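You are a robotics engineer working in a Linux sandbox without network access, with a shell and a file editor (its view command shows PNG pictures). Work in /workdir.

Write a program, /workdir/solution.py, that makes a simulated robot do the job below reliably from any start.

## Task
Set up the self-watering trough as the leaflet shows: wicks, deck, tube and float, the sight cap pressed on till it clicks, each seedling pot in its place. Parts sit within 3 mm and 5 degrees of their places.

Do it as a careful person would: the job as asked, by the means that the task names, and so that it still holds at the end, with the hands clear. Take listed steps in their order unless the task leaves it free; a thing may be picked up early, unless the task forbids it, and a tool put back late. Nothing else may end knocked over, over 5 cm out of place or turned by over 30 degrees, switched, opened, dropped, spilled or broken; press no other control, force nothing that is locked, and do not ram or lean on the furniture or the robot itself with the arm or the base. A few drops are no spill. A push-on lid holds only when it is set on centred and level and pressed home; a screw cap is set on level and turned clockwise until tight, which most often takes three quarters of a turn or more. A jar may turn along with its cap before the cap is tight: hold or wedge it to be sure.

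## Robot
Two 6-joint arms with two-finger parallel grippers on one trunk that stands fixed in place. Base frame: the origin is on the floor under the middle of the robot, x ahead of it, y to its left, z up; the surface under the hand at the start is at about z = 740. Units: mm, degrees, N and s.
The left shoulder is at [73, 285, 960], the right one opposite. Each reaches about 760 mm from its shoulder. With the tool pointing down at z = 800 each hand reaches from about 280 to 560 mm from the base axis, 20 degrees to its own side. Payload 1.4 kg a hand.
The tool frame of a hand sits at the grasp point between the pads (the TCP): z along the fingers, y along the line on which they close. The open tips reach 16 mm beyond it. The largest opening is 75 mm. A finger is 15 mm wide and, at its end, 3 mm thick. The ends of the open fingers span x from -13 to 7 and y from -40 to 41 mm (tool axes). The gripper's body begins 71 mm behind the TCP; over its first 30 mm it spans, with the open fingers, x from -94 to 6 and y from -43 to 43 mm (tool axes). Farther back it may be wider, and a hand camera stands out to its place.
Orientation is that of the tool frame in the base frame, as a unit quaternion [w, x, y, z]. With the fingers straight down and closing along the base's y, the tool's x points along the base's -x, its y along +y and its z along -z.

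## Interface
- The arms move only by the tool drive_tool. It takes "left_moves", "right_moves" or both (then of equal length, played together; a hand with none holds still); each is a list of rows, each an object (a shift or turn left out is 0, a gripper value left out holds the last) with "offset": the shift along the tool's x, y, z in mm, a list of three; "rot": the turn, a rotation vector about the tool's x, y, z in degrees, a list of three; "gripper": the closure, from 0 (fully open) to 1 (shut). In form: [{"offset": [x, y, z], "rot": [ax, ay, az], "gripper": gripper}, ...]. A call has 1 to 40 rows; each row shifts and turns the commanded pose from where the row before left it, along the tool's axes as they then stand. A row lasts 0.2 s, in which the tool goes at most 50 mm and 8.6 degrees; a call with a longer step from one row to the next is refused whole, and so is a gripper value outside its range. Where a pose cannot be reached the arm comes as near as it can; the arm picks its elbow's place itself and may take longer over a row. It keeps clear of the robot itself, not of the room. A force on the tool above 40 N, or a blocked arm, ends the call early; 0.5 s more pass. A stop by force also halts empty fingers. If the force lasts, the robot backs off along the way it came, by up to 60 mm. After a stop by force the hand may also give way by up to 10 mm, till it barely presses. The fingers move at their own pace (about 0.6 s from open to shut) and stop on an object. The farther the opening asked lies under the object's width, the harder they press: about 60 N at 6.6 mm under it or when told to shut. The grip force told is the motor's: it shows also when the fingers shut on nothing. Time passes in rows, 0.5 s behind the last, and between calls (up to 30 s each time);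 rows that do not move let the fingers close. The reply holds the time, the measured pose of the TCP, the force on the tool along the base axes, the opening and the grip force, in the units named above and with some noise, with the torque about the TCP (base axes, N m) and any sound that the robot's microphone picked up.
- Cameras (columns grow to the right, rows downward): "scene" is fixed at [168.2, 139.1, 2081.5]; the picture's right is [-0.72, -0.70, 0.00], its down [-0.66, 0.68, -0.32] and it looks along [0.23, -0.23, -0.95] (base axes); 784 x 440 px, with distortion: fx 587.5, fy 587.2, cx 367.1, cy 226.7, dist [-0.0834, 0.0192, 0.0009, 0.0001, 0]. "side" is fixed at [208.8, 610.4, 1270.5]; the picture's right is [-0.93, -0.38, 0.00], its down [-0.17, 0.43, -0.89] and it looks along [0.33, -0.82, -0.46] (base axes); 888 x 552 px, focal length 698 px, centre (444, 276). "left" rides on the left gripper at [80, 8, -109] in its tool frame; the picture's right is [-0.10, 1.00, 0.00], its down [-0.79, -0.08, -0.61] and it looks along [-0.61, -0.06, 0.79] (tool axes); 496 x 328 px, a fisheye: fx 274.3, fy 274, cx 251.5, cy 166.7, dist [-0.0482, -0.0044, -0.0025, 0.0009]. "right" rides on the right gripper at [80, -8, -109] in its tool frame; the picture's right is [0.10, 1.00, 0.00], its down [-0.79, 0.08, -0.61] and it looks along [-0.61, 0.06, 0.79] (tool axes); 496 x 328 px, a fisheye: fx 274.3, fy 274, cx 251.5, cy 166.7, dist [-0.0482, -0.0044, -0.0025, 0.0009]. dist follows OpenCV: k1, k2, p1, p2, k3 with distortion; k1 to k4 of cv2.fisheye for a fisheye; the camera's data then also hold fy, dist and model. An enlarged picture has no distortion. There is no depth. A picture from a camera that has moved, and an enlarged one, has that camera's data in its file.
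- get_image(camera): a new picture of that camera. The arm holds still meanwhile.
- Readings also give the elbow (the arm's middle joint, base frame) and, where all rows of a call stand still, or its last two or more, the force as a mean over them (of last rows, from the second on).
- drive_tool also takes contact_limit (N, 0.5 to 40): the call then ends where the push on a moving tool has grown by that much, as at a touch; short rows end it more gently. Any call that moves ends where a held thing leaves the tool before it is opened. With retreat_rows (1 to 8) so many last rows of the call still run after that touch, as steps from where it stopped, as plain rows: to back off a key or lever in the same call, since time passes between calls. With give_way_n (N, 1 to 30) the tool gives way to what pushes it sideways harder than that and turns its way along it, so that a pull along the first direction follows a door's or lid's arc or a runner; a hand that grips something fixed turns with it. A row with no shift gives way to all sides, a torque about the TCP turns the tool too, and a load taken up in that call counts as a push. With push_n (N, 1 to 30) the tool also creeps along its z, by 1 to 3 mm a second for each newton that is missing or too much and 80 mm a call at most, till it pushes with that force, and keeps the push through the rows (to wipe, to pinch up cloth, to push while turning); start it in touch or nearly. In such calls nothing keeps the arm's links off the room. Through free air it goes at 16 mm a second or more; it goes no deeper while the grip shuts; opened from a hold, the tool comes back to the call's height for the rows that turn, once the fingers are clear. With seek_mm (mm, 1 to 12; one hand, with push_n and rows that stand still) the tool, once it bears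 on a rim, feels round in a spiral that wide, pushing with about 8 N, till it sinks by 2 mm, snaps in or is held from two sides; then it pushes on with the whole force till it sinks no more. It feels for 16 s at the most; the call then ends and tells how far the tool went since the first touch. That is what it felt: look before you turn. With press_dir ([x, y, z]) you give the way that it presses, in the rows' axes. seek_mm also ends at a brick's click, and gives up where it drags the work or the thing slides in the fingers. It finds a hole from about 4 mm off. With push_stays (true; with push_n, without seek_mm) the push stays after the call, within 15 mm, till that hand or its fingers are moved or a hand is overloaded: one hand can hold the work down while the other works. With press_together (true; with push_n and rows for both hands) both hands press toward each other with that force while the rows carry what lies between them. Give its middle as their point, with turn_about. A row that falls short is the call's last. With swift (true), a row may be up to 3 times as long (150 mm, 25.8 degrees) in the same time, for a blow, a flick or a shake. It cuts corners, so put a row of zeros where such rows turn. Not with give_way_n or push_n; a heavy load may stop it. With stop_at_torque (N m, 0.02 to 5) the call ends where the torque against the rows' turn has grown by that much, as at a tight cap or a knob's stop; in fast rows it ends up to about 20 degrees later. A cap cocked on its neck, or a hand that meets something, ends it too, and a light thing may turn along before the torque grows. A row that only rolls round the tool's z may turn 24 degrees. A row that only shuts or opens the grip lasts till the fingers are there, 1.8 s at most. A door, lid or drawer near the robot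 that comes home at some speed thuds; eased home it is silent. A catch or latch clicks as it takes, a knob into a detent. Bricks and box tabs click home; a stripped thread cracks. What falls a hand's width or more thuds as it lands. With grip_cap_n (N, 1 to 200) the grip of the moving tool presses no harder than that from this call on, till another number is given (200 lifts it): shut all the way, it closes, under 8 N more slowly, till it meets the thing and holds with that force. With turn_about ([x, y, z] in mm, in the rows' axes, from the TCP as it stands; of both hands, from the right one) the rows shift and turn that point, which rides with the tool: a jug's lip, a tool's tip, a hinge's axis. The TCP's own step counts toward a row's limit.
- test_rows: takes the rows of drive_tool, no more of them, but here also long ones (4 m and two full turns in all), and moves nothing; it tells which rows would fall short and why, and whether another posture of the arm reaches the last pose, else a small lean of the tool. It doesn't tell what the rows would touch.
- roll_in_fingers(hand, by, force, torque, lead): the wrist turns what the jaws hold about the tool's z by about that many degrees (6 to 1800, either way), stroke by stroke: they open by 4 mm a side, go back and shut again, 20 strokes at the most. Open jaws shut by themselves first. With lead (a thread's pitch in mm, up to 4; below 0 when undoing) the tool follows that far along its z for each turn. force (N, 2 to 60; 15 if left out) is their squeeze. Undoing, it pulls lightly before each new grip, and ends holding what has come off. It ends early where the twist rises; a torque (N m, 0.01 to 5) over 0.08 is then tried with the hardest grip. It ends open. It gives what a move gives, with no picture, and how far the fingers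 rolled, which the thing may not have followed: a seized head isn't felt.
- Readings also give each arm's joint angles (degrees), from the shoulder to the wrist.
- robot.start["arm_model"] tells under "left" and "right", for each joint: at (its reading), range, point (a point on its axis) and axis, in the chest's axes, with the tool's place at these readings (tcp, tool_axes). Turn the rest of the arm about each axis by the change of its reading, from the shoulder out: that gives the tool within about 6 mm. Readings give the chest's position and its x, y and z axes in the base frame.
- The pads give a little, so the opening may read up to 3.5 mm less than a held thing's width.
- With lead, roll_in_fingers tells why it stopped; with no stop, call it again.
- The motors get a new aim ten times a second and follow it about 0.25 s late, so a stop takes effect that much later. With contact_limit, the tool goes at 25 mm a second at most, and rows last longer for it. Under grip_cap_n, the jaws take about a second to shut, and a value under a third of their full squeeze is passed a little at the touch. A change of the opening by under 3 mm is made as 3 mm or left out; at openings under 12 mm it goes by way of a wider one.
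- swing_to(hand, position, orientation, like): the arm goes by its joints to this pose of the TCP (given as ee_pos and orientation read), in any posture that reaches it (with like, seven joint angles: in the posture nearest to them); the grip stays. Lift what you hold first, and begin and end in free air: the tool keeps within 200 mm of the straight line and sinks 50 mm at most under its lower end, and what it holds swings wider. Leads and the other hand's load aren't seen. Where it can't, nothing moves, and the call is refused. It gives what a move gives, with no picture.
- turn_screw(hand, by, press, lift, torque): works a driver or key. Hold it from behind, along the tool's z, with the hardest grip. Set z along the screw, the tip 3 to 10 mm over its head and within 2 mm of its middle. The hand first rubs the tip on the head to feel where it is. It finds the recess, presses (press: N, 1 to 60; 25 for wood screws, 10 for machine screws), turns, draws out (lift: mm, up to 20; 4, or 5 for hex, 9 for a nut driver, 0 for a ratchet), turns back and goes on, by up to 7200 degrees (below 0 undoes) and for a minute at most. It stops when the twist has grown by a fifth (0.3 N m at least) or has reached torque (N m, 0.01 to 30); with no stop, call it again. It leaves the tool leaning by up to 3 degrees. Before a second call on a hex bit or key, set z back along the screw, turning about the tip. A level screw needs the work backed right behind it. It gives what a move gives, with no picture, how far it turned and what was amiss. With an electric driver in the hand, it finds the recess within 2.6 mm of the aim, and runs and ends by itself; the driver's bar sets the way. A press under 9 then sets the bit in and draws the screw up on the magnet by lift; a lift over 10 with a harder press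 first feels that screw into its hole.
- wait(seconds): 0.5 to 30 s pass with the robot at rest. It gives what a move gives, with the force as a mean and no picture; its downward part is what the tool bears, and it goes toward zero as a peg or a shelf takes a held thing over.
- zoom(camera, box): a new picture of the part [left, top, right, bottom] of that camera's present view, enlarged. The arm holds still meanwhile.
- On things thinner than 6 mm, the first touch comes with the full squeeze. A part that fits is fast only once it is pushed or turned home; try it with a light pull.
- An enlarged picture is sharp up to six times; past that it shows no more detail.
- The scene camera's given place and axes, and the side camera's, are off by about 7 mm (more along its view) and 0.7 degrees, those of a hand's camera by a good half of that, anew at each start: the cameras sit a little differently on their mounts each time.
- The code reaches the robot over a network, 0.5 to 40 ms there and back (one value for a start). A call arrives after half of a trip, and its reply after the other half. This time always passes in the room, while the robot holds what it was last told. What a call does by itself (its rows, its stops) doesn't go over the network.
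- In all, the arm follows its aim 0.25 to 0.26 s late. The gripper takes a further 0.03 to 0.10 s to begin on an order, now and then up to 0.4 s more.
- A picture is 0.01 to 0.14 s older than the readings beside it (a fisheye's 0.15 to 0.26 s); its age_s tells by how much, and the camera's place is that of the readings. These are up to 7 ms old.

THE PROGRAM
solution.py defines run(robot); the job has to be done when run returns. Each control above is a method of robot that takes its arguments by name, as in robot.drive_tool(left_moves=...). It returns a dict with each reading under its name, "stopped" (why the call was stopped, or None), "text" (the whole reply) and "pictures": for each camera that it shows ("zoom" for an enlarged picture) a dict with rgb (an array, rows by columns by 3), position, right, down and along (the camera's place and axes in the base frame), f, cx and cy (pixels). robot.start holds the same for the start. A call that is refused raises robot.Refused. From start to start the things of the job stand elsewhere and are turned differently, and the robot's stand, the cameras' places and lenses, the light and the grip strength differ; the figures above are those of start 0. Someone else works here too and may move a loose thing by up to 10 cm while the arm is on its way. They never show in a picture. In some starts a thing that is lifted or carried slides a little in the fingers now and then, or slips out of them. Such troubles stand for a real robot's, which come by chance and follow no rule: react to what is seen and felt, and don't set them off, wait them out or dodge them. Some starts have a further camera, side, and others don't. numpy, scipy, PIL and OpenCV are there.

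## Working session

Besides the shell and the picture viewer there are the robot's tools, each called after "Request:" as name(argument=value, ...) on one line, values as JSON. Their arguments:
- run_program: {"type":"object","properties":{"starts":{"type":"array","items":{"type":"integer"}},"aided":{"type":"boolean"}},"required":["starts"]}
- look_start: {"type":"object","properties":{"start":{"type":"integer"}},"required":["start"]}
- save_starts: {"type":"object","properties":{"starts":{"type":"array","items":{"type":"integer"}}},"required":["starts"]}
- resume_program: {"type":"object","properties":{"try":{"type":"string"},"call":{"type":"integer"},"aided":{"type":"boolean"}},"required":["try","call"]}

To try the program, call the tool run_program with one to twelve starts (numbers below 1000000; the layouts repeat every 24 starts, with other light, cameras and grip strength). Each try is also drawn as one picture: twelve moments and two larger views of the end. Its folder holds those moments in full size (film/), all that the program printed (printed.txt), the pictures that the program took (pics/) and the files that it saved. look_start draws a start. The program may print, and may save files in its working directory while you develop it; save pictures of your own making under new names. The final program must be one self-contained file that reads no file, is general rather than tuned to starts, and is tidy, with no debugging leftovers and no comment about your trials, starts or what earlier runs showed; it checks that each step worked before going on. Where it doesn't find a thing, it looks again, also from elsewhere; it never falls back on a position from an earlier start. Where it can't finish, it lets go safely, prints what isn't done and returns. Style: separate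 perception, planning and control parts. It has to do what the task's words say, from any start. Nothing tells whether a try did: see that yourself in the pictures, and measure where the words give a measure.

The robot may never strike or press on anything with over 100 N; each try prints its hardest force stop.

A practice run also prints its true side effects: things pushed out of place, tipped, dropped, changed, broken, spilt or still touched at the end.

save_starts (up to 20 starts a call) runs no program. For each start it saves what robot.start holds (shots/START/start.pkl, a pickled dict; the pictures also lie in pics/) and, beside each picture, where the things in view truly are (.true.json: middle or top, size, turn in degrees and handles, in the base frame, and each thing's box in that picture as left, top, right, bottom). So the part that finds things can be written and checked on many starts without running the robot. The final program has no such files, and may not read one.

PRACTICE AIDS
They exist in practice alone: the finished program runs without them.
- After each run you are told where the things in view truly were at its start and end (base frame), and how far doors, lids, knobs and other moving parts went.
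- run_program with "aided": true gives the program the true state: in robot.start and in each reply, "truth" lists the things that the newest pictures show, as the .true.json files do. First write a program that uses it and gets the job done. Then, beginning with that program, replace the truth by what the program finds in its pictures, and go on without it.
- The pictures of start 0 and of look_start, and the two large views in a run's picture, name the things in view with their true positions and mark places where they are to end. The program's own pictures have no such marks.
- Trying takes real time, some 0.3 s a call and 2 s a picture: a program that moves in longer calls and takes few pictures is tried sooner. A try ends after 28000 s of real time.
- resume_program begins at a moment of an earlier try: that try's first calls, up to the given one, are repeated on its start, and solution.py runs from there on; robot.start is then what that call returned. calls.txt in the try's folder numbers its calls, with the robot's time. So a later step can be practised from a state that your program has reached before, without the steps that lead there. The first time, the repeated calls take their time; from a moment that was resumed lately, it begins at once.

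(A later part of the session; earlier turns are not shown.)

```bash
cd /workdir && cat dev/lib.py | head -60; ls shots | sort -n | tr '\n' ' '; python3 - <<'E'
import json,glob
print(open(sorted(glob.glob('/workdir/shots/21/pics/*scene*.true.json'))[0]).read()[:1500])
E
```

```text
import glob,os,sys,pickle,json
_src=''.join(open(f).read() for f in sorted(glob.glob('/workdir/src/*.py')))
open('/tmp/whole.py','w').write(_src)
exec(compile(_src,'/tmp/whole.py','exec'))
np.set_printoptions(precision=2,suppress=True,linewidth=200)
def draw(view,items,scale=1,screens=(),gain=1.0):
    im=np.clip(view.rgb[:,:,::-1]*float(gain),0,255).astype(np.uint8)
    im=cv2.resize(im,None,fx=scale,fy=scale,interpolation=cv2.INTER_CUBIC)
    for shape,T,col in items:
        s=Samples(view,shape,T,screens)
        for p in s.pixels: cv2.circle(im,tuple(np.round(((p+0.5)*scale-0.5)*16).astype(int)),12,col,-1,cv2.LINE_AA,4)
    return im
def grid(ims,n,out='/workdir/v/a.png'):
    h=max(i.shape[0] for i in ims); w=max(i.shape[1] for i in ims)
    ims=[cv2.copyMakeBorder(i,0,h-i.shape[0],0,w-i.shape[1],0) for i in ims]
    while len(ims)%n: ims.append(np.zeros((h,w,3),np.uint8))
    cv2.imwrite(out,np.vstack([np.hstack(ims[i:i+n]) for i in range(0,len(ims),n)]))
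def q2R(q): return Rotation.from_quat([q[1],q[2],q[3],q[0]]).as_matrix()
def adj(T):
    R,t=T[:3,:3],T[:3,3]; K=np.array([[0,-t[2],t[1]],[t[2],0,-t[0]],[-t[1],t[0],0]])
    return np.block([[R,K@R],[np.zeros((3,3)),R]])
0 1 2 3 4 5 6 7 8 9 10 11 12 13 14 15 16 17 18 19 20 21 22 23 24 25 26 27 28 29 30 31 1000 1001 1002 1003 50006 50007 50008 50009 777777 777778 777779 777780 {"time_s": 0.0, "things": [{"name": "watering trough", "centre": [588.0, -140.0, 771.0], "size": [270.0, 80.0, 62.0], "yaw": -90.0, "tilt": 0, "foot_top_z": [740.0, 802.0], "box": [299, 141, 419, 216]}, {"name": "clay wick", "centre": [478.0, -48.0, 758.0], "size": [14.0, 14.0, 36.0], "yaw": 115.0, "tilt": 0, "foot_top_z": [740.0, 776.0], "box": [336, 231, 342, 240]}, {"name": "clay wick", "centre": [326.0, -171.0, 758.0], "size": [14.0, 14.0, 36.0], "yaw": -164.0, "tilt": 0, "foot_top_z": [740.0, 776.0], "box": [408, 274, 415, 281]}, {"name": "clay wick", "centre": [573.0, -304.0, 758.0], "size": [14.0, 14.0, 36.0], "yaw": 23.0, "tilt": 0, "foot_top_z": [740.0, 776.0], "box": [421, 158, 428, 167]}, {"name": "pot deck", "centre": [499.0, 184.0, 754.0], "size": [258.0, 68.0, 29.0], "yaw": 117.0, "tilt": 0, "foot_top_z": [740.0, 769.0], "box": [197, 214, 293, 313]}, {"name": "level tube", "centre": [681.0, -329.0, 775.0], "size": [24.0, 24.0, 70.0], "yaw": 58.0, "tilt": 0, "foot_top_z": [740.0, 810.0], "box": [412, 107, 425, 127]}, {"name": "level float", "centre": [383.0, -123.0, 789.0], "size": [16.0, 16.0, 88.0], "yaw": -98.0, "tilt": 0, "foot_top_z": [745.0, 833.0], "box": [379, 255, 387, 265]}, {"name": "pink seedling pot", "centre": [491.0, -125.0, 787.0], "size": [50.0, 50.0, 94.0], "yaw": 131.0, "tilt": 0, "foot_top_z": [740.0, 834.0], "box": [356, 206, 378, 229]}, {"name": "yellow seedling pot",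 "centre": [411.0, -281.0, 787.0], "size": [50.0, 50.0, 94.0], "yaw": 139.0
```

```bash
cd /workdir && cat > dev/t32.py <<'E'
import json,glob,numpy as np
for s in range(24):
    T={}
    for f in glob.glob(f'/workdir/shots/{s}/pics/*.true.json'):
        for t in json.load(open(f))['things']: T[(t['name'],tuple(t['centre']))]=t
    def g(n): return [t for t in T.values() if n in t['name']]
    def f(t): return f"{t['centre'][0]:.0f},{t['centre'][1]:.0f}"+('L' if t['tilt']>45 and t['tilt']<135 else 'U' if t['tilt']>135 else '')
    print(s,'TR',*[f(t)+f"/{t['yaw']:.0f}" for t in g('watering trough')],'DK',*[f(t)+f"/{t['yaw']:.0f}" for t in g('pot deck')],'W',*[f(t) for t in g('wick')],'TU',*[f(t) for t in g('level tube')],'FL',*[f(t) for t in g('float')],'CAP',*[f(t) for t in g('sight cap')],'P',*[f(t) for t in g('seedling pot')])
E
python3 dev/t32.py
```

```text
0 TR 565,-209/99 DK 433,70/-140 W 480,-399 291,-140 305,-390 TU 456,-248 FL 358,-213 CAP 434,-324L P 286,-218 540,-454 455,-121
1 TR 538,-190/-90 DK 451,154/141 W 537,-9 602,-278 322,-328 TU 403,-372 FL 348,-138 CAP 301,-433L P 613,-514 473,-401 579,-421
2 TR 622,-163/82 DK 559,102/-7 W 383,-256 524,191 465,-14 TU 454,-383 FL 363,-127 CAP 509,-186L P 458,-299 613,-428 503,-97
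3 TR 536,-190/-88 DK 559,136/141 W 386,-249 439,-251 422,-218 TU 266,-261 FL 334,-137 CAP 419,-150L P 502,-426 419,-472 388,-312
4 TR 538,-90/-90 DK 415,194/172 W 470,-32 575,74 344,-336 TU 624,-288 FL 358,-113 CAP 439,-117L P 357,-394 291,-188 412,-233
5 TR 492,-89/91 DK 403,181/140 W 360,-334 600,-108 465,-322 TU 470,-411 FL 275,-111 CAP 380,-36L P 278,-390 371,-397 368,-126
6 TR 666,240/103 DK 590,607/-140 W 387,462 406,417 443,173 TU 466,45 FL 471,289 CAP 538,127L P 547,237 659,7 389,207
7 TR 620,-133/-96 DK 512,136/3 W 467,6 360,-171 487,-177 TU 473,-236 FL 408,-163 CAP 484,-72L P 387,-337 717,-419 489,-403
8 TR 655,-66/-83 DK 564,192/-6 W 533,-176 569,-94 539,110 TU 570,-155 FL 451,-108 CAP 432,-224L P 500,-375 518,-273 393,-332
9 TR 468,-188/78 DK 502,156/-28 W 348,-364 492,11 567,-169 TU 357,-265 FL 358,-163 CAP 625,-155L P 502,-495 613,-284 348,-446
10 TR 622,-101/120 DK 539,251/-173 W 656,110 390,-123 369,-294 TU 498,92 FL 467,-161 CAP 712,-318L P 456,-295 452,-457 537,-339
11 TR 546,-180/88 DK 501,134/3 W 391,-94 465,238 426,-262 TU 466,-296 FL 327,-215 CAP 393,-449L P 417,-203 464,-372 319,-365
12 TR 513,-136/-104 DK 401,221/-42 W 398,-176 270,-131 374,-381 TU 369,-227 FL 308,-113 CAP 391,-97L P 470,-370 274,-292 656,-424
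13 TR 559,-11/-119 DK 510,262/-177 W 378,-293 535,-247 375,-242 TU 377,-411 FL 396,-121 CAP 407,123L P 604,-385 646,-238 443,-290
14 TR 568,-158/-94 DK 550,129/-99 W 296,-125 389,-311 419,-134 TU 576,-337 FL 358,-213 CAP 267,-421L P 458,-264 571,-436 357,-397
15 TR 574,-131/-95 DK 482,161/156 W 489,-196 350,-158 492,-10 TU 448,-330 FL 408,-113 CAP 561,-322L P 362,-277 480,-66 462,-449
16 TR 523,-150/-87 DK 405,130/-136 W 231,-172 380,-97 250,-220 TU 330,-303 FL 321,-168 CAP 406,-181L P 416,-433 544,-382 413,-259
17 TR 580,-103/-95 DK 509,217/76 W 480,-30 492,-82 674,-178 TU 471,-155 FL 408,-113 CAP 345,35L P 582,-387 485,-313 374,-335
18 TR 615,-338/-91 DK 525,66/43 W 456,-266 621,-116 323,-169 TU 474,-96 FL 399,-273 CAP 371,-546L P 411,-439 499,-508 581,-606
19 TR 675,-133/97 DK 571,164/3 W 552,-255 453,-256 586,45 TU 518,32 FL 444,-132 CAP 374,-48L P 459,-358 446,-458 554,-322
20 TR 664,-156/-90 DK 516,127/120 W 594,-330 557,-286 396,-383 TU 399,-340 FL 459,-228 CAP 365,-165L P 539,-118 574,-208 473,-416
21 TR 588,-140/-90 DK 499,184/117 W 478,-48 326,-171 573,-304 TU 681,-329 FL 383,-123 CAP 669,-257L P 491,-125 411,-281 423,-519
22 TR 488,-240/-90 DK 395,2/-170 W 260,-388 420,-227 219,-141 TU 260,-333 FL 355,-244 CAP 575,-317L P 340,-387 603,-571 307,-504
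23 TR 578,-163/94 DK 537,92/-14 W 652,-141 353,-231 434,-379 TU 475,-65 FL 442,-272 CAP 356,-139L P 647,-377 508,-532 559,-412
```

```bash
cd /workdir/dev && cat > e_tmp.py <<'E'
from ed import *
sub('src/b_parts.py','''    def turned_round(self, T):
        """The pose T with the part's ends changed over, by half a turn about the upright through its middle."""
        middle = frame(None, apply(T, UP * self.height / 2))
        return middle @ frame(about(2, 180)) @ inv(middle) @ T
''','''    def turned_round(self, T, angle=180):
        """The pose T turned about the upright through the part's middle; half a turn changes its ends over."""
        middle = frame(None, apply(T, UP * self.height / 2))
        return middle @ frame(about(2, angle)) @ inv(middle) @ T
''')
between('src/f_plan.py','def sources_of(room, thing):','def best_route','''def sources_of(room, thing):
    """The thing's site. One that lies may also be taken askew, for the fingers to turn it, and either way round if its ends are alike."""
    kind, rises = thing.kind, np.arange(30.0, 100, 10)
    rise = rises[(room.clearance(shifted(thing.pose, np.outer(rises, UP)), kind.balls(), table=False) > 3).argmax()]
    poses = [thing.pose] + [kind.turned_round(thing.pose)] * int(kind.reversible and thing.lying)
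    sites = [Site(pose, rise, play, (7 - play) / 3) for pose in poses for play in (7.0, 4.0)]
    return sites + [Site(shifted(kind.turned_round(thing.pose, skew), 2 * UP), rise, 5.0 + abs(skew) / 7, 3 + abs(skew) / 2)
                    for skew in (-20, -12, 12, 20) if thing.lying]


''')
E
python3 e_tmp.py; cat >> t30.py <<'E'
    for x in h: print('   ',x.hand.side,x.grasp.width,round(heading(-x.take[:3,0])),round(-np.arctan2(x.take[2,0],-x.take[2,2])/DEG),x.take[:3,3].round(),x.source.play,x.source.penalty,'->',x.leave[:3,3].round())
E
OMP_NUM_THREADS=1 python3 t30.py 027_start21 96 155 213; cat ../src/h_hand.py
```

```text
96 ['wick', 'wick', 'wick'] [ 670.8  -254.54  752.95] [-0.44 -0.9  -0.06]
  clear 0.9 slack 2.7 right 50 -8 30 4 7.857142857142858 [ 666. -255.  764.] [ 0. -1.  0.]
  clear -0.5 slack 2.2 right 50 -16 30 4 6.714285714285714 [ 666. -254.  764.] [ 0. -1.  0.]
  clear -3.6 slack 12.8 right 26.5 59 34 -12 6.714285714285714 [ 664. -260.  763.] [ 0.87  0.   -0.5 ]
  clear -3.8 slack 6.1 right 26.5 50 19 -24 7.857142857142858 [ 664. -256.  763.] [ 0.97  0.   -0.26]
  clear -3.9 slack 4.3 right 26.5 -110 11 24 6.714285714285714 [ 667. -255.  764.] [-0.97  0.    0.26]
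  clear -4.0 slack 15.4 right 26.5 51 34 -12 7.857142857142858 [ 663. -259.  763.] [ 0.87  0.   -0.5 ]
  clear -4.0 slack 13.5 right 26.5 70 19 -24 7.0 [ 665. -258.  761.] [ 0.97  0.   -0.26]
  clear -4.2 slack 6.6 right 26.5 71 34 -12 7.0 [ 665. -261.  761.] [ 0.87  0.   -0.5 ]
route 35.75167719702726 2 2.381469964981079
    right 50 -8 30 [ 666. -255.  764.] 7.857142857142858 13.0 -> [ 374. -376.  765.]
    right 26.5 -120 -35 [ 369. -383.  763.] 6.0 0.0 -> [ 672. -331.  836.]
155 ['deck', 'wick', 'wick', 'wick'] [ 668.44 -251.41  753.84] [-0.46 -0.89 -0.05]
  clear 3.0 slack 3.2 right 50 -9 30 3 7.857142857142858 [ 663. -251.  764.] [ 0. -1.  0.]
  clear 0.0 slack 2.4 right 50 -17 30 3 6.714285714285714 [ 664. -250.  764.] [ 0. -1.  0.]
  clear -2.3 slack 0.8 right 26.5 -97 -38 12 6.714285714285714 [ 662. -269.  763.] [-0.82  0.   -0.57]
  clear -2.4 slack 27.6 right 50 -10 42 3 7.857142857142858 [ 662. -251.  763.] [ 0. -1.  0.]
  clear -3.0 slack 2.6 right 26.5 -117 -38 0 7.0 [ 660. -268.  761.] [-0.82  0.   -0.57]
  clear -3.2 slack 2.5 right 26.5 -117 -43 0 7.0 [ 659. -269.  761.] [-0.77  0.   -0.64]
  clear -3.6 slack 2.6 right 26.5 -117 -38 0 4.0 [ 660. -268.  761.] [-0.82  0.   -0.57]
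  clear -3.7 slack 1.5 right 26.5 -117 -38 0 4.0 [ 664. -260.  762.] [-0.82  0.   -0.57]
route 27.955719982793777 2 3.058861494064331
    right 50 -9 30 [ 663. -251.  764.] 7.857142857142858 13.0 -> [ 449. -350.  765.]
    right 26.5 -90 -30 [ 448. -358.  764.] 6.0 0.0 -> [ 669. -323.  862.]
213 ['deck', 'float', 'tube', 'wick', 'wick', 'wick'] [ 667.96 -252.15  754.  ] [-0.45 -0.89 -0.04]
  clear 3.2 slack 3.4 right 50 -8 30 3 7.857142857142858 [ 663. -252.  765.] [ 0. -1.  0.]
  clear 0.7 slack 2.5 right 50 -16 30 3 6.714285714285714 [ 663. -251.  765.] [ 0. -1.  0.]
  clear -2.0 slack 0.5 right 26.5 -96 -38 12 6.714285714285714 [ 661. -270.  763.] [-0.82  0.   -0.57]
  clear -2.2 slack 27.8 right 50 -9 42 3 7.857142857142858 [ 661. -252.  763.] [ 0. -1.  0.]
  clear -2.9 slack 2.2 right 26.5 -117 -38 0 4.0 [ 659. -269.  761.] [-0.82  0.   -0.57]
  clear -3.0 slack 1.8 right 26.5 -117 -43 0 4.0 [ 664. -261.  761.] [-0.77  0.   -0.64]
  clear -3.1 slack 3.1 right 26.5 -117 -43 0 4.0 [ 659. -270.  761.] [-0.77  0.   -0.64]
  clear -3.4 slack 1.1 right 26.5 -117 -38 0 4.0 [ 664. -260.  762.] [-0.82  0.   -0.57]
route 27.82066190427836 2 3.0681447982788086
    right 50 -8 30 [ 663. -252.  765.] 7.857142857142858 13.0 -> [ 449. -350.  765.]
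    right 26.5 -90 -30 [ 448. -358.  764.] 6.0 0.0 -> [ 577. -234.  843.]


# ======================================================================================
# Control: one hand
# ======================================================================================

ROW_UNITS = np.array([1, 1, 1, DEG, DEG, DEG])


class Lead:
    """Learns by how much each joint must be led: by an offset, and by its friction in the way that it turns."""

    FRICTION = np.array([0.1, 0.43, 0.15, 0.15, 0.2, 0.15])
    SCATTER = np.array([0.09, 0.14, 0.25, 0.22, 0.1, 0.1])

    def __init__(self):
        self.state = np.c_[np.zeros(6), self.FRICTION]
        self.P = np.zeros((6, 2, 2))
        self.doubt(0.4, 0.3)

    def doubt(self, offset, friction=0.0):
        self.P[:, 0, 0] += offset ** 2
        self.P[:, 1, 1] += (friction * self.FRICTION) ** 2

    def angles(self, ways):
        return self.state[:, 0] + ways * self.state[:, 1]

    def learn(self, ways, short, travel):
        """Takes in by how much the joints fell short after turning these ways (from -1 to 1)."""
        self.doubt(0.025 + 0.008 * travel + np.abs(short).max() ** 2 / 6, min(0.02 + 0.005 * travel, 0.2))
        A = np.c_[np.ones(6), ways]
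        spread = np.einsum("jab,jb->ja", self.P, A)
        gain = spread / ((spread * A).sum(1) + self.SCATTER ** 2)[:, None]
        self.state += gain * short[:, None]
        self.state[:, 1] = np.clip(self.state[:, 1], 0.3 * self.FRICTION, 3 * self.FRICTION)
        self.P -= gain[:, :, None] * spread[:, None]


class Hand:
    """Drives one arm to true poses, keeping track of the pose that its motors aim at."""

    def __init__(self, robot, side, belief):
        self.robot, self.side = robot, side
        self.arm = Arm(robot.start["arm_model"][side], np.array(robot.start["chest position"]))
        self.reply = robot.start
        self.tool = ToolNode(belief, self.arm, *self._readings())
        self.camera = Camera(robot, side, belief, self.tool)
        self.aim, self.lead, self.load = self.tool.told, Lead(), np.zeros(3)
        self.held = self.held_gap = None
        self.clicked = self.registered = False
        self.parked = np.array([80 * np.sign(self.arm.base[1]), -5, 95, 75, 0, 0])

    def _readings(self):
        w, x, y, z = self.reply[self.side + "_orientation"]
        told = frame(Rotation.from_quat([x, y, z, w]).as_matrix(), self.reply[self.side + "_ee_pos"])
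        return told, self.arm.angles(self.reply[self.side + "_joint angles"])

    @property
    def pose(self):
        return self.tool.pose

    @property
    def joints(self):
        return self.tool.q + self.tool.error

    def outline(self):
        """The arm as a line of points."""
        pose, points, _ = self.arm.chain(self.joints)
        return np.vstack([points[:5], pose[:3, 3]])

    @property
    def gap(self):
        return self.reply[self.side + "_finger_gap"]

    @property
    def force(self):
        return np.array(self.reply[self.side + "_force"])

    def send(self, aims, gap=None, **options):
        """Leads the motors' aim through the poses, in rows that are rounded as the robot rounds them.

        Tells whether the calls ran to their end.
        """
        rows = []
        for aim in aims:
            start, d = self.aim, twist_between(self.aim, aim)
            n = int(max(np.linalg.norm(d[:3]) / 48, np.linalg.norm(d[3:]) / (8 * DEG))) + 1
            for i in range(1, n + 1):
                row = np.round(twist_between(self.aim, blend(start, aim, i / n)) / ROW_UNITS, 1)
                rows.append({"offset": row[:3].tolist(), "rot": row[3:].tolist()})
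                self.aim = twisted(self.aim, row * ROW_UNITS)
        if gap is not None:
            rows[0]["gripper"] = float(np.clip(1 - gap / FULL_GAP, 0, 1))
        for i in range(0, len(rows), 40):
            self.reply = self.robot.drive_tool(**{self.side + "_moves": rows[i:i + 40]}, **options)
            self.tool.moved(*self._readings())
            self.clicked |= bool(re.search(r"heard:.*(snap|click)", self.reply["text"]))
            if self.reply["stopped"]:
                self.aim, self.lead = self.tool.told, Lead()
                return False
        return True

    def drive(self, path, gap=None, touching=False, **options):
        """Follows joint angles, one set a row, as the motors are to read them; tells whether the arm got near their end."""
        q, self.load = np.vstack([self.arm.solve(self.tool.told)[0], path]), np.zeros(3)
        rows = np.r_[1:len(q), len(q) - 1]
        ways = np.clip((q[np.minimum(rows + 2, len(q) - 1)] - q[np.maximum(rows - 3, 0)]) / 0.2, -1, 1)
        if not self.send(self.arm.pose(q[rows] + self.lead.angles(ways)), gap, **options):
            return False
        if touching:
            return True
        if np.linalg.norm(twist_between(self.arm.pose(q[-1]), self.tool.told)[:3]) > 25:
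            self.aim, self.lead = self.tool.told, Lead()
            return False
        self.lead.learn(ways[-1], q[-1] - self.arm.solve(self.tool.told)[0], np.abs(q[-1] - q[0]).max())
        return True

    def follow(self, joint_path, step=35, gap=None):
        """Travels along true joint angles at `step` mm a row."""
        q = np.vstack([self.joints, joint_path])
        moves = np.linalg.norm(np.diff(self.arm.pose(q)[:, :3, 3], axis=0), axis=1)
        along = np.r_[0, np.cumsum(np.maximum(moves / step, np.abs(np.diff(q, axis=0)).max(1) / 6.5) + 1e-6)]
        at = np.linspace(0, along[-1], int(along[-1]) + 2)[1:]
        return self.drive(np.array([np.interp(at, along, column) for column in q.T]).T - self.tool.error, gap)

    def go(self, *poses, step=12, **options):
        """Moves in straight lines through true poses nearby at `step` mm a row."""
        path = [self.tool.told]
        for start, goal in ((path[-1], self.tool.told_for(pose)) for pose in poses):
            d = twist_between(start, goal)
            n = int(max(np.linalg.norm(d[:3]) / step, np.linalg.norm(d[3:]) / (4 * DEG))) + 1
            path += [blend(start, goal, i / n) for i in range(1, n + 1)]
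        return self.drive(self.arm.solve(np.array(path[1:]))[0], **options)

    def settle(self, pose, within=1.0, tries=3, point=(0, 0, 0)):
        """Goes to the pose and corrects until a point of the tool is centred; its height counts less."""
        for _ in range(tries):
            miss = (apply(pose, point) - apply(self.pose, point)) * (1, 1, 0.4)
            if np.linalg.norm(miss) < within and np.linalg.norm(twist_between(self.pose, pose)[3:]) < max(within, 0.8) * DEG:
                break
            if not self.go(pose):
                return False
        return True

    def bear(self, stages, point):
        """Passes through stages (true pose, force), leading the soft joints so that a point of the tool exerts that force."""
        path, pose, force = [], self.pose, self.load
        for next_pose, next_force in stages:
            d = twist_between(pose, next_pose)
            n = int(max(np.linalg.norm(d[:3]) / 2, np.linalg.norm(d[3:]) / (1.5 * DEG), np.linalg.norm(next_force - force) / 2.1, 2)) + 1
            for s in np.arange(1, n + 1) / n:
                T = blend(pose, next_pose, s)
                f = T[:3, :3].T @ (force + s * (next_force - force))
                torques = self.arm.jacobian(self.arm.solve(T)[0]).T @ np.r_[f, np.cross(point, f)] / DEG
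                path.append(self.arm.solve(self.tool.told_for(T))[0] + torques / self.arm.STIFFNESS)
            pose, force = next_pose, next_force
        self.load = force * self.drive(np.array(path), touching=True)

    def open(self, gap):
        self.send([self.aim], gap)

    def close(self, force):
        self.send([self.aim], 0, grip_cap_n=force)
```

```bash
cd /workdir/dev && cat > e_tmp.py <<'E'
from ed import *
between('src/e_teyes.py','    def check_ends(self','    def search(self','''    def check_ends(self, hand, view, thing):
        """Turns the thing's estimate round if the picture shows it the other way round."""
        shape, screens, turned = thing.kind.shape, self.screens(hand, thing), thing.kind.turned_round(thing.pose)
        T, covariance = self.belief.expect(hand.camera, thing)
        flip, covariance = inv(thing.pose) @ turned, 1.5 * covariance + thing.shake()
        fits = [fit_shape(view, shape, T @ F, adjoint(inv(F)) @ covariance @ adjoint(inv(F)).T, screens) for F in (np.eye(4), flip)]
        if all(fits):
            T = fits[0].pose if fits[0].score > fits[1].score else fits[1].pose @ flip
            kept, changed = (fit_shape(view, shape, pose, variances(1, 0.5), screens) for pose in (T, T @ flip))
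            if kept and changed and changed.found > 0.6 and changed.score > kept.score + 0.03:
                thing.rest(turned, 6, 3)

''')
sub('src/e_teyes.py','''    def measure(self, hand, view, thing):
        """Fits the thing in a picture. True: found; False: it isn't there; None: too little of it is in sight."""
        screens = self.screens(hand, thing)
        T, covariance = self.belief.expect(hand.camera, thing)
        if len(Samples(view, thing.kind.shape, T, screens)) < 14:
            return None
''','''    def in_sight(self, hand, view, thing):
        """How many of the thing's edge samples the picture should show."""
        return len(Samples(view, thing.kind.shape, inv(hand.camera.pose) @ thing.pose, self.screens(hand, thing)))

    def measure(self, hand, view, thing):
        """Fits the thing in a picture. True: found; False: it isn't there; None: too little of it is in sight."""
        if self.in_sight(hand, view, thing) < 14:
            return None
        screens = self.screens(hand, thing)
        T, covariance = self.belief.expect(hand.camera, thing)
''')
sub('src/e_teyes.py','''            self.measure(hand, view, self.bench.landmark if other is self.bench.trough else other)
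''','''            self.measure(hand, view, self.bench.stand_in(other))
''')
sub('src/e_survey.py','''    def either_way(self, thing):''','''    def stand_in(self, thing):
        return self.landmark if thing is self.trough else thing

    def either_way(self, thing):''')
between('src/i_handle.py','    def look_over(self','    def search(self','''    def look_over(self, hand, thing):
        """Measures a loose thing and its neighbours, the plainest first; tells what `Eyes.measure` tells of the thing."""
        bench, eyes = self.bench, self.eyes
        near = [t for t in bench.neighbours(thing.middle, 110) if t is not thing]
        for t in near + [thing]:
            t.doubt(t.shake() / 8)
        view, seen = eyes.picture(hand, [thing], 80), {}
        for t in sorted(near + [thing], key=lambda t: -eyes.in_sight(hand, view, bench.stand_in(t))):
            if t is thing and bench.either_way(thing) and not thing.sighted:
                eyes.check_ends(hand, view, thing)
            seen[t] = eyes.measure(hand, view, bench.stand_in(t))
        if seen[thing]:
            thing.sighted = hand.registered = True
        missing = [t for t in near if seen[t] is False and not t.rechecked and t.in_full_view(hand.camera, view)]
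        for t in near:
            t.rechecked = t in missing or (t.rechecked and not seen[t])
        if missing:
            raise Trouble(f"the {missing[0].kind.name} may have been moved")
        return seen[thing]

    def register(self, hand):
        """Finds out where a hand's camera truly is, from its fingers and from the trough."""
        trough = self.bench.trough
        for _, pose in self.planner.viewpoints([hand], trough.corners, 260, trough)[:1]:
            self.travel(hand, pose, FULL_GAP)
            self.eyes.find_fingers(hand)
            self.look_over(hand, trough)

    def sight(self, hands, thing):
        """Makes sure from a safe height that a loose thing is where it is thought to be."""
        for hand, pose in self.planner.viewpoints(hands, thing.corners, 260, thing)[:2]:
            if not hand.registered:
                self.register(hand)
                if thing is self.bench.trough and thing.sighted:
                    return
            self.travel(hand, pose, FULL_GAP)
            if self.look_over(hand, thing):
                return
        thing.refute()
        raise Trouble(f"the {thing.kind.name} isn't where it was")

''')
E
python3 e_tmp.py; cd ..; python3 dev/build.py dev/log.py runs/027_start21/ck213; cat dev/build.py
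```

```text
import glob,sys,base64,os
src=''.join(open(f).read() for f in sorted(glob.glob('/workdir/src/*.py')))
for f in sys.argv[1:]:
    src+='\n\n'+(f"STATE={base64.b64encode(open(f,'rb').read())!r}" if os.path.basename(f).startswith('ck') else open(f).read())
open('/workdir/solution.py','w').write(src.rstrip()+'\n'); compile(src,'s','exec')
```

Request:
resume_program(try="027_start21", call=213)

```text
start 21: the program ran to its end; ended at 643 s after 183 calls; force stops 0; side effects: none; picture: runs/028_start21/film.png
truly, at the start (base frame, mm): watering trough middle [588.0, -140.0, 771.0], turned -90.0 degrees; clay wick middle [478.0, -48.0, 758.0], turned 115.0 degrees; clay wick middle [326.0, -171.0, 758.0], turned -164.0 degrees; clay wick middle [573.0, -304.0, 758.0], turned 23.0 degrees; pot deck middle [499.0, 184.0, 754.0], turned 117.0 degrees; level tube middle [681.0, -329.0, 775.0], turned 58.0 degrees; level float middle [383.0, -123.0, 789.0], turned -98.0 degrees; pink seedling pot middle [491.0, -125.0, 787.0], turned 131.0 degrees; yellow seedling pot middle [411.0, -281.0, 787.0], turned 139.0 degrees; blue seedling pot middle [423.0, -519.0, 787.0], turned -42.0 degrees; sight cap middle [669.0, -257.0, 755.0], turned -118.0 degrees; parts block middle [389.0, -80.0, 748.0], turned -98.0 degrees; filter screen middle [488.0, -565.0, 757.0], turned -90.0 degrees; valve wheel middle [398.0, -615.0, 753.0], turned -90.0 degrees
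truly, at the end (base frame, mm): watering trough middle [588.0, -140.0, 771.0], turned -90.0 degrees; clay wick middle [588.0, -100.0, 766.0], turned 93.0 degrees; clay wick middle [588.0, -181.0, 766.0], turned 176.0 degrees; clay wick middle [588.0, -42.0, 766.0], turned -46.0 degrees; pot deck middle [587.0, -141.0, 804.0], turned -90.0 degrees; level tube middle [589.0, -239.0, 783.0], turned 59.0 degrees; level float middle [588.0, -239.0, 792.0], turned -119.0 degrees; pink seedling pot middle [588.0, -43.0, 812.0], turned 131.0 degrees; yellow seedling pot middle [587.0, -102.0, 812.0], turned -161.0 degrees; blue seedling pot middle [588.0, -181.0, 812.0], turned 49.0 degrees; sight cap middle [589.0, -239.0, 835.0], turned 157.0 degrees; plant carton back bottom flap middle [382.0, 620.0, 751.0], turned to 0.0 degrees (shut 90.0, open 0.0); plant carton right bottom flap middle [386.0, 585.0, 744.0], turned to -0.0 degrees (shut 90.0, open 0.0); valve wheel middle [398.0, -615.0, 753.0], turned -90.0 degrees; pressure gauge middle [408.0, -700.0, 755.0], turned -65.0 degrees
truly, parts that move: plant carton back bottom flap turns from 90 (shut) to 0 (open) degrees: 0 at the start, 0 to 0 on the way, 0 at the end; plant carton right bottom flap turns from 90 (shut) to 0 (open) degrees: -0 at the start, -0 to -0 on the way, -0 at the end; plant carton right wall turns from 90 (shut) to 0 (open) degrees: 2 at the start, 2 to 2 on the way, 2 at the end
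Looking again: the fingers didn't close well on the sight cap
Looking again: the sight cap isn't where it was
The trough is set up.
```

```bash
cd /workdir && grep -v "settle\|^  m.*\(pot\|wick\|deck\|trough\)" runs/028_start21/out.txt | head -70 | cut -c1-220
```

```text
CHECKPOINT 213 advance
survey [c214 418s] 
   survey c218 -> None []
approach [c218 430s] sight cap right az -8 tilt 30 at [ 663. -252.  765.] -> az -0 tilt -6 at [ 443. -350.  765.] stop
  m- c220 sight cap/loose None
sight [c220 443s] sight cap
  m2 c222 sight cap/loose True n115 found 0.83 score 0.56 sur 1 d [-0.58 -2.54 -0.73] lean 0.5 at [ 679. -230.  755.]
take [c222 456s] sight cap right az -9 tilt 30 at [ 663. -252.  765.] w 50 play 7.857142857142858
  m- c225 sight cap/loose None
  m- c227 sight cap/loose None
  m- c228 sight cap/loose None
  m- c233 sight cap/loose None
  m- c234 sight cap/loose None
!! Looking again: the fingers didn't close well on the sight cap
CHECKPOINT 238 advance
survey [c239 492s] 
   survey c243 -> None []
approach [c243 521s] sight cap right az -87 tilt 45 at [ 575. -692.  762.] -> az -100 tilt -45 at [ 584. -242.  845.] seat
  m6 c245 sight cap/loose False n99 found 0.37 score 0.19 sur 44 d [ 1.6  -2.13 18.04] lean 9.4 at [ 586. -725.  755.]
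sight [c245 545s] sight cap
  m7 c247 sight cap/loose False n117 found 0.32 score 0.22 sur 8 d [ 6.84 -0.03  8.35] lean 5.1 at [ 586. -725.  755.]
  m8 c249 sight cap/loose False n127 found 0.25 score 0.15 sur 24 d [11.62  8.96 15.44] lean 4.7 at [ 586. -725.  755.]
!! Looking again: the sight cap isn't where it was
CHECKPOINT 249 advance
survey [c250 559s] 
   survey c254 -> None []
sight [c254 590s] sight cap
  m9 c257 sight cap/loose True n115 found 0.84 score 0.55 sur 28 d [-18.12 -31.29  -1.29] lean 2.7 at [ 675. -229.  755.]
approach [c257 625s] sight cap right az -16 tilt 30 at [ 661. -252.  765.] -> az -0 tilt -6 at [ 443. -350.  765.] stop
  m- c260 sight cap/loose None
sight [c260 637s] sight cap
  m12 c262 sight cap/loose True n115 found 0.83 score 0.56 sur 0 d [ 0.03 -1.61  0.44] lean 0.2 at [ 676. -231.  755.]
take [c262 649s] sight cap right az -16 tilt 30 at [ 660. -253.  765.] w 50 play 6.714285714285714
  m- c264 sight cap/loose None
  m- c266 sight cap/loose None
  m- c267 sight cap/loose None
  m- c272 sight cap/loose None
  m- c273 sight cap/loose None
   take c276 -> None gap 52.1 slip [ 2.51  2.4   0.    0.   -0.   60.47]
CHECKPOINT 276 advance
set_down [c277 687s] az 0 tilt -6 at [ 443. -349.  797.] gap 52.1
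  m16 c278 sight cap/held True n112 found 0.81 score 0.48 sur 133 d [ 6.57 -0.03 -0.93] lean 7.8 at [ 445. -324.  784.]
release [c282 698s] F [ 1.  -0.3 -0.2]
CHECKPOINT 284 advance
approach [c284 701s] sight cap right az -90 tilt -30 at [ 442. -358.  764.] -> az -10 tilt 60 at [ 577. -233.  843.] seat
  m17 c286 sight cap/loose True n126 found 0.91 score 0.62 sur 1 d [-0.78  1.93 -0.26] lean 2.4 at [ 442. -324.  755.]
take [c286 711s] sight cap right az -92 tilt -32 at [ 443. -358.  762.] w 26.5 play 7.0
  m19 c288 sight cap/loose True n115 found 0.96 score 0.69 sur 3 d [-0.93 -0.9   0.93] lean 0.6 at [ 443. -325.  755.]
  m20 c292 sight cap/loose True n115 found 0.94 score 0.70 sur 1 d [-0.41  0.16  0.76] lean 0.3 at [ 443. -325.  755.]
   take c294 -> None gap 25.7 slip [ 0.57  0.   -0.37  0.    0.27  0.21]
CHECKPOINT 294 advance
insert [c295 736s] az -11 tilt 60 at [ 578. -234.  878.] drop 0 gap 25.7
  m21 c296 sight cap/held True n101 found 0.93 score 0.77 sur 2 d [0.11 0.01 1.32] lean 1.2 at [ 588. -236.  845.]
  m24 c299 tube/seated True n53 found 0.98 score 0.72 sur 2 d [-0.08  0.07 -0.38] lean 0.2 at [ 586. -235.  748.]
  m25 c299 sight cap/held True n101 found 0.97 score 0.81 sur 0 d [ 0.01 -0.02  0.01] lean 0.1 at [ 586. -237.  838.]
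   look_in c299 -> None rel [-0.9  -1.64 28.75] off 1.87 lean 0.2
   lower c300 -> True to 20 w0 rel [ 0.25  0.09 20.52] off 0.25 lean 0.1 F [0.8 0.4 0.7]
  m27 c303 tube/seated True n53 found 0.96 score 0.70 sur 2 d [ 0.18  0.26 -0.32] lean 0.1 at [ 587. -235.  747.]
  m28 c303 sight cap/held True n90 found 0.96 score 0.78 sur 0 d [-0.05 -0.01 -0.01] lean 0.1 at [ 589. -235.  823.]
   look_in c303 -> None rel [ 2.56  0.29 13.52] off 2.56 lean 15.2
  m30 c306 tube/seated True n52 found 0.88 score 0.68 sur 0 d [-0.12 -0.03  0.05] lean 0.1 at [ 587. -235.  747.]
  m31 c306 sight cap/held True n89 found 0.98 score 0.79 sur 0 d [-0.   -0.   -0.01] lean 0.1 at [ 590. -236.  823.]
   look_in c306 -> None rel [ 2.9  -0.3  13.24] off 2.89 lean 14.8
   bear c308 -> None load [-0.69  0.12 -0.  ] miss [-1.8   0.48 -0.27] turn [-0.14  0.49  0.04] F [ 2.6  0.2 -0.4]
   bear c309 -> None load [-0.3   0.05 -3.  ] miss [-0.6   1.34 -1.13] turn [-0.63  0.57 -0.09] F [0.4 0.8 3.5]
  m- c310 tube/seated None
  m32 c310 sight cap/held True n71 found 0.96 score 0.79 sur 0 d [ 0.15 -0.03  0.02] lean 0.2 at [ 585. -234.  809.]
   look_in c310 -> None rel [-1.57  1.45 -0.3 ] off 2.14 lean 0.4
   TEXT 311 ['heard: snap']
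   bear c311 -> None load [0. 0. 0.] miss [ 0.19 -0.39  2.37] turn [-0.02  0.01  0.12] F [-1.1  0.2 -0.9]
```

```bash
cd /workdir && sed -n '1,3p;18,28p' runs/028_start21/calls.txt | cut -c1-300; grep -n -B3 -A3 "didn't close" runs/028_start21/out.txt | cut -c1-200; cd dev; python3 vm.py 028_start21 222 234r 257 278
```

```text
1 0.8 s drive_tool
2 0.8 s zoom
3 1.8 s drive_tool
18 53.1 s drive_tool
19 53.2 s zoom
20 56.3 s drive_tool
21 56.3 s zoom
22 57.4 s drive_tool
23 58.5 s drive_tool
24 58.5 s zoom
25 59.6 s drive_tool
26 60.5 s drive_tool
27 61.4 s drive_tool
28 62.4 s drive_tool
23-  m- c234 sight cap/loose None
24-    settle 1 left [-1.01 -0.03 -0.88] 0.3 F [ 6.4  1.3 -1.4]
25-    settle 0 left [-1.01 -0.03 -0.88] 0.3 F [ 6.4  1.3 -1.4]
26:!! Looking again: the fingers didn't close well on the sight cap
27-CHECKPOINT 238 advance
28-survey [c239 492s] 
29-   survey c243 -> None []
```

View /workdir/v/a.png

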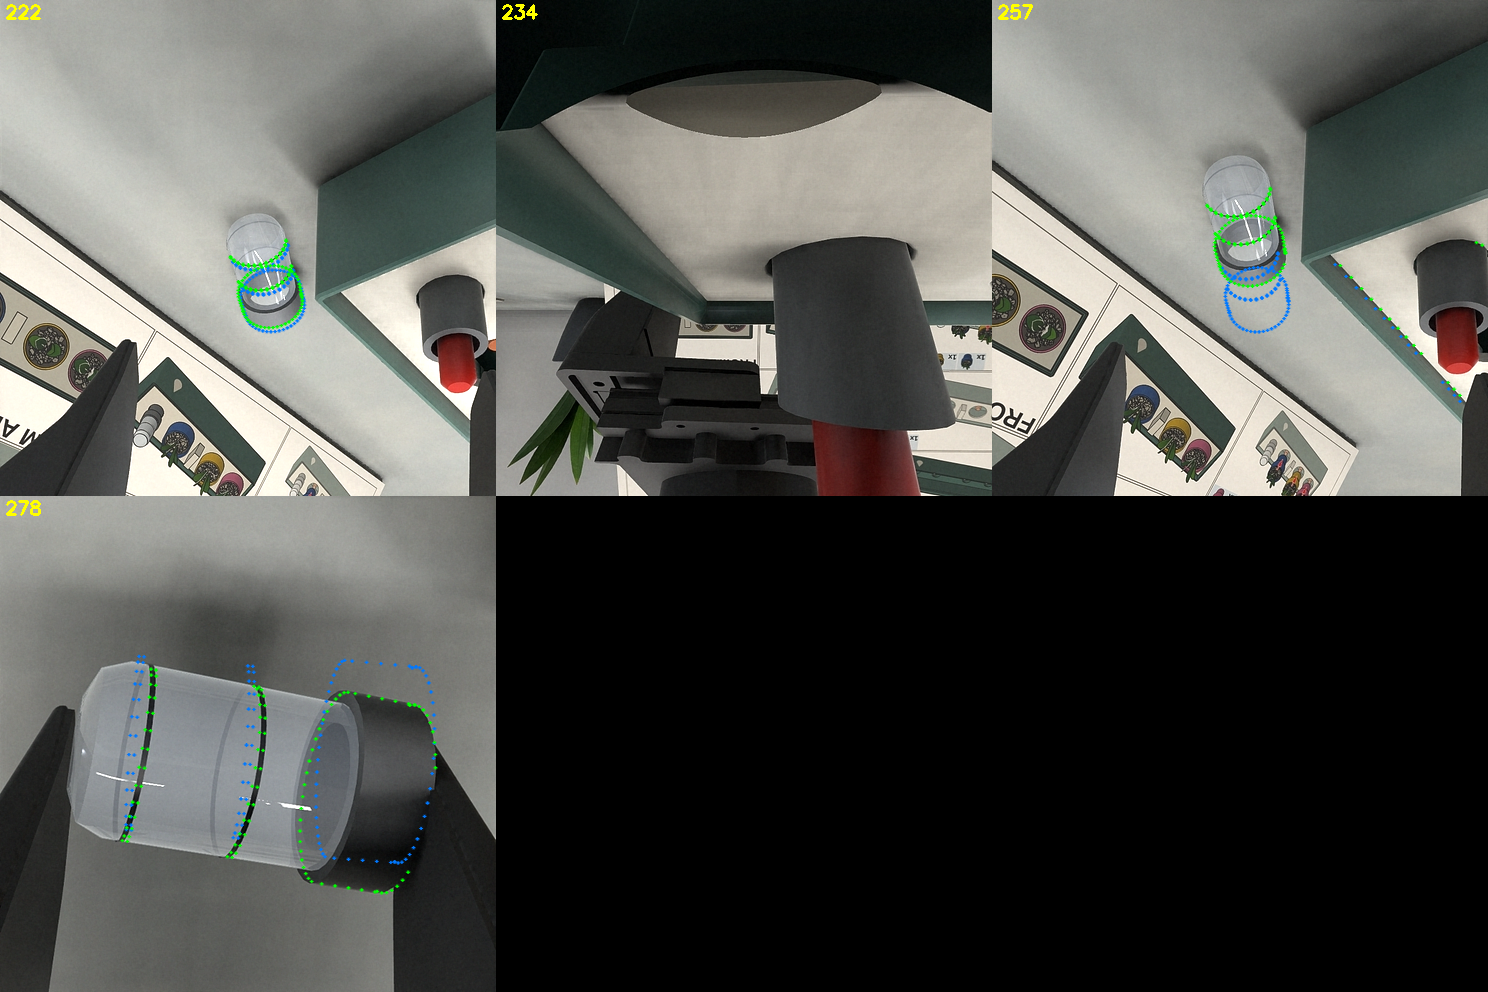

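```bash
cd /workdir/dev && cat > e_tmp.py <<'E'
from ed import *
between('src/e_survey.py','    def refute(self):','    def grip(self','''    def refute(self, weight):
        """Gives up the estimate, and notes with some weight that this place may have been a false find."""
        self.refuted.append((self.middle, weight))
        self.lose()

    def refutations(self, pose):
        """How much speaks against finding the part at about this pose."""
        return sum(weight for place, weight in self.refuted if np.linalg.norm(apply(pose, self.kind.shape.centre) - place) < 25)

''')
sub('src/e_survey.py','if not thing.refutations(pose) and self.fits_with','if thing.refutations(pose) < 1 and self.fits_with')
sub('src/i_handle.py','''        thing.refute()
        raise Trouble(f"the {thing.kind.name} isn't where it was")
''','''        thing.refute(0 if thing.sighted else 1)
        raise Trouble(f"the {thing.kind.name} isn't where it was")
''')
sub('src/i_handle.py','''        if not -4 < hand.gap - hop.grasp.width < 3:
            hand.open(gap)
            hand.go(above)
            thing.sighted = False
            thing.refute()
''','''        if not -4 < hand.gap - hop.grasp.width < (8 if thing.lying else 3):
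            hand.open(gap)
            hand.go(above)
            thing.refute(0.4)
''')
E
python3 e_tmp.py; cd ..; grep -n "refute" src/*.py dev/log.py; python3 dev/build.py dev/log.py
```

```text
src/e_survey.py:218:        self.refuted = []          # places where it seemed to be, but wasn't
src/e_survey.py:249:    def refute(self, weight):
src/e_survey.py:251:        self.refuted.append((self.middle, weight))
src/e_survey.py:256:        return sum(weight for place, weight in self.refuted if np.linalg.norm(apply(pose, self.kind.shape.centre) - place) < 25)
src/i_handle.py:95:        thing.refute(0 if thing.sighted else 1)
src/i_handle.py:149:            thing.refute(0.4)
```

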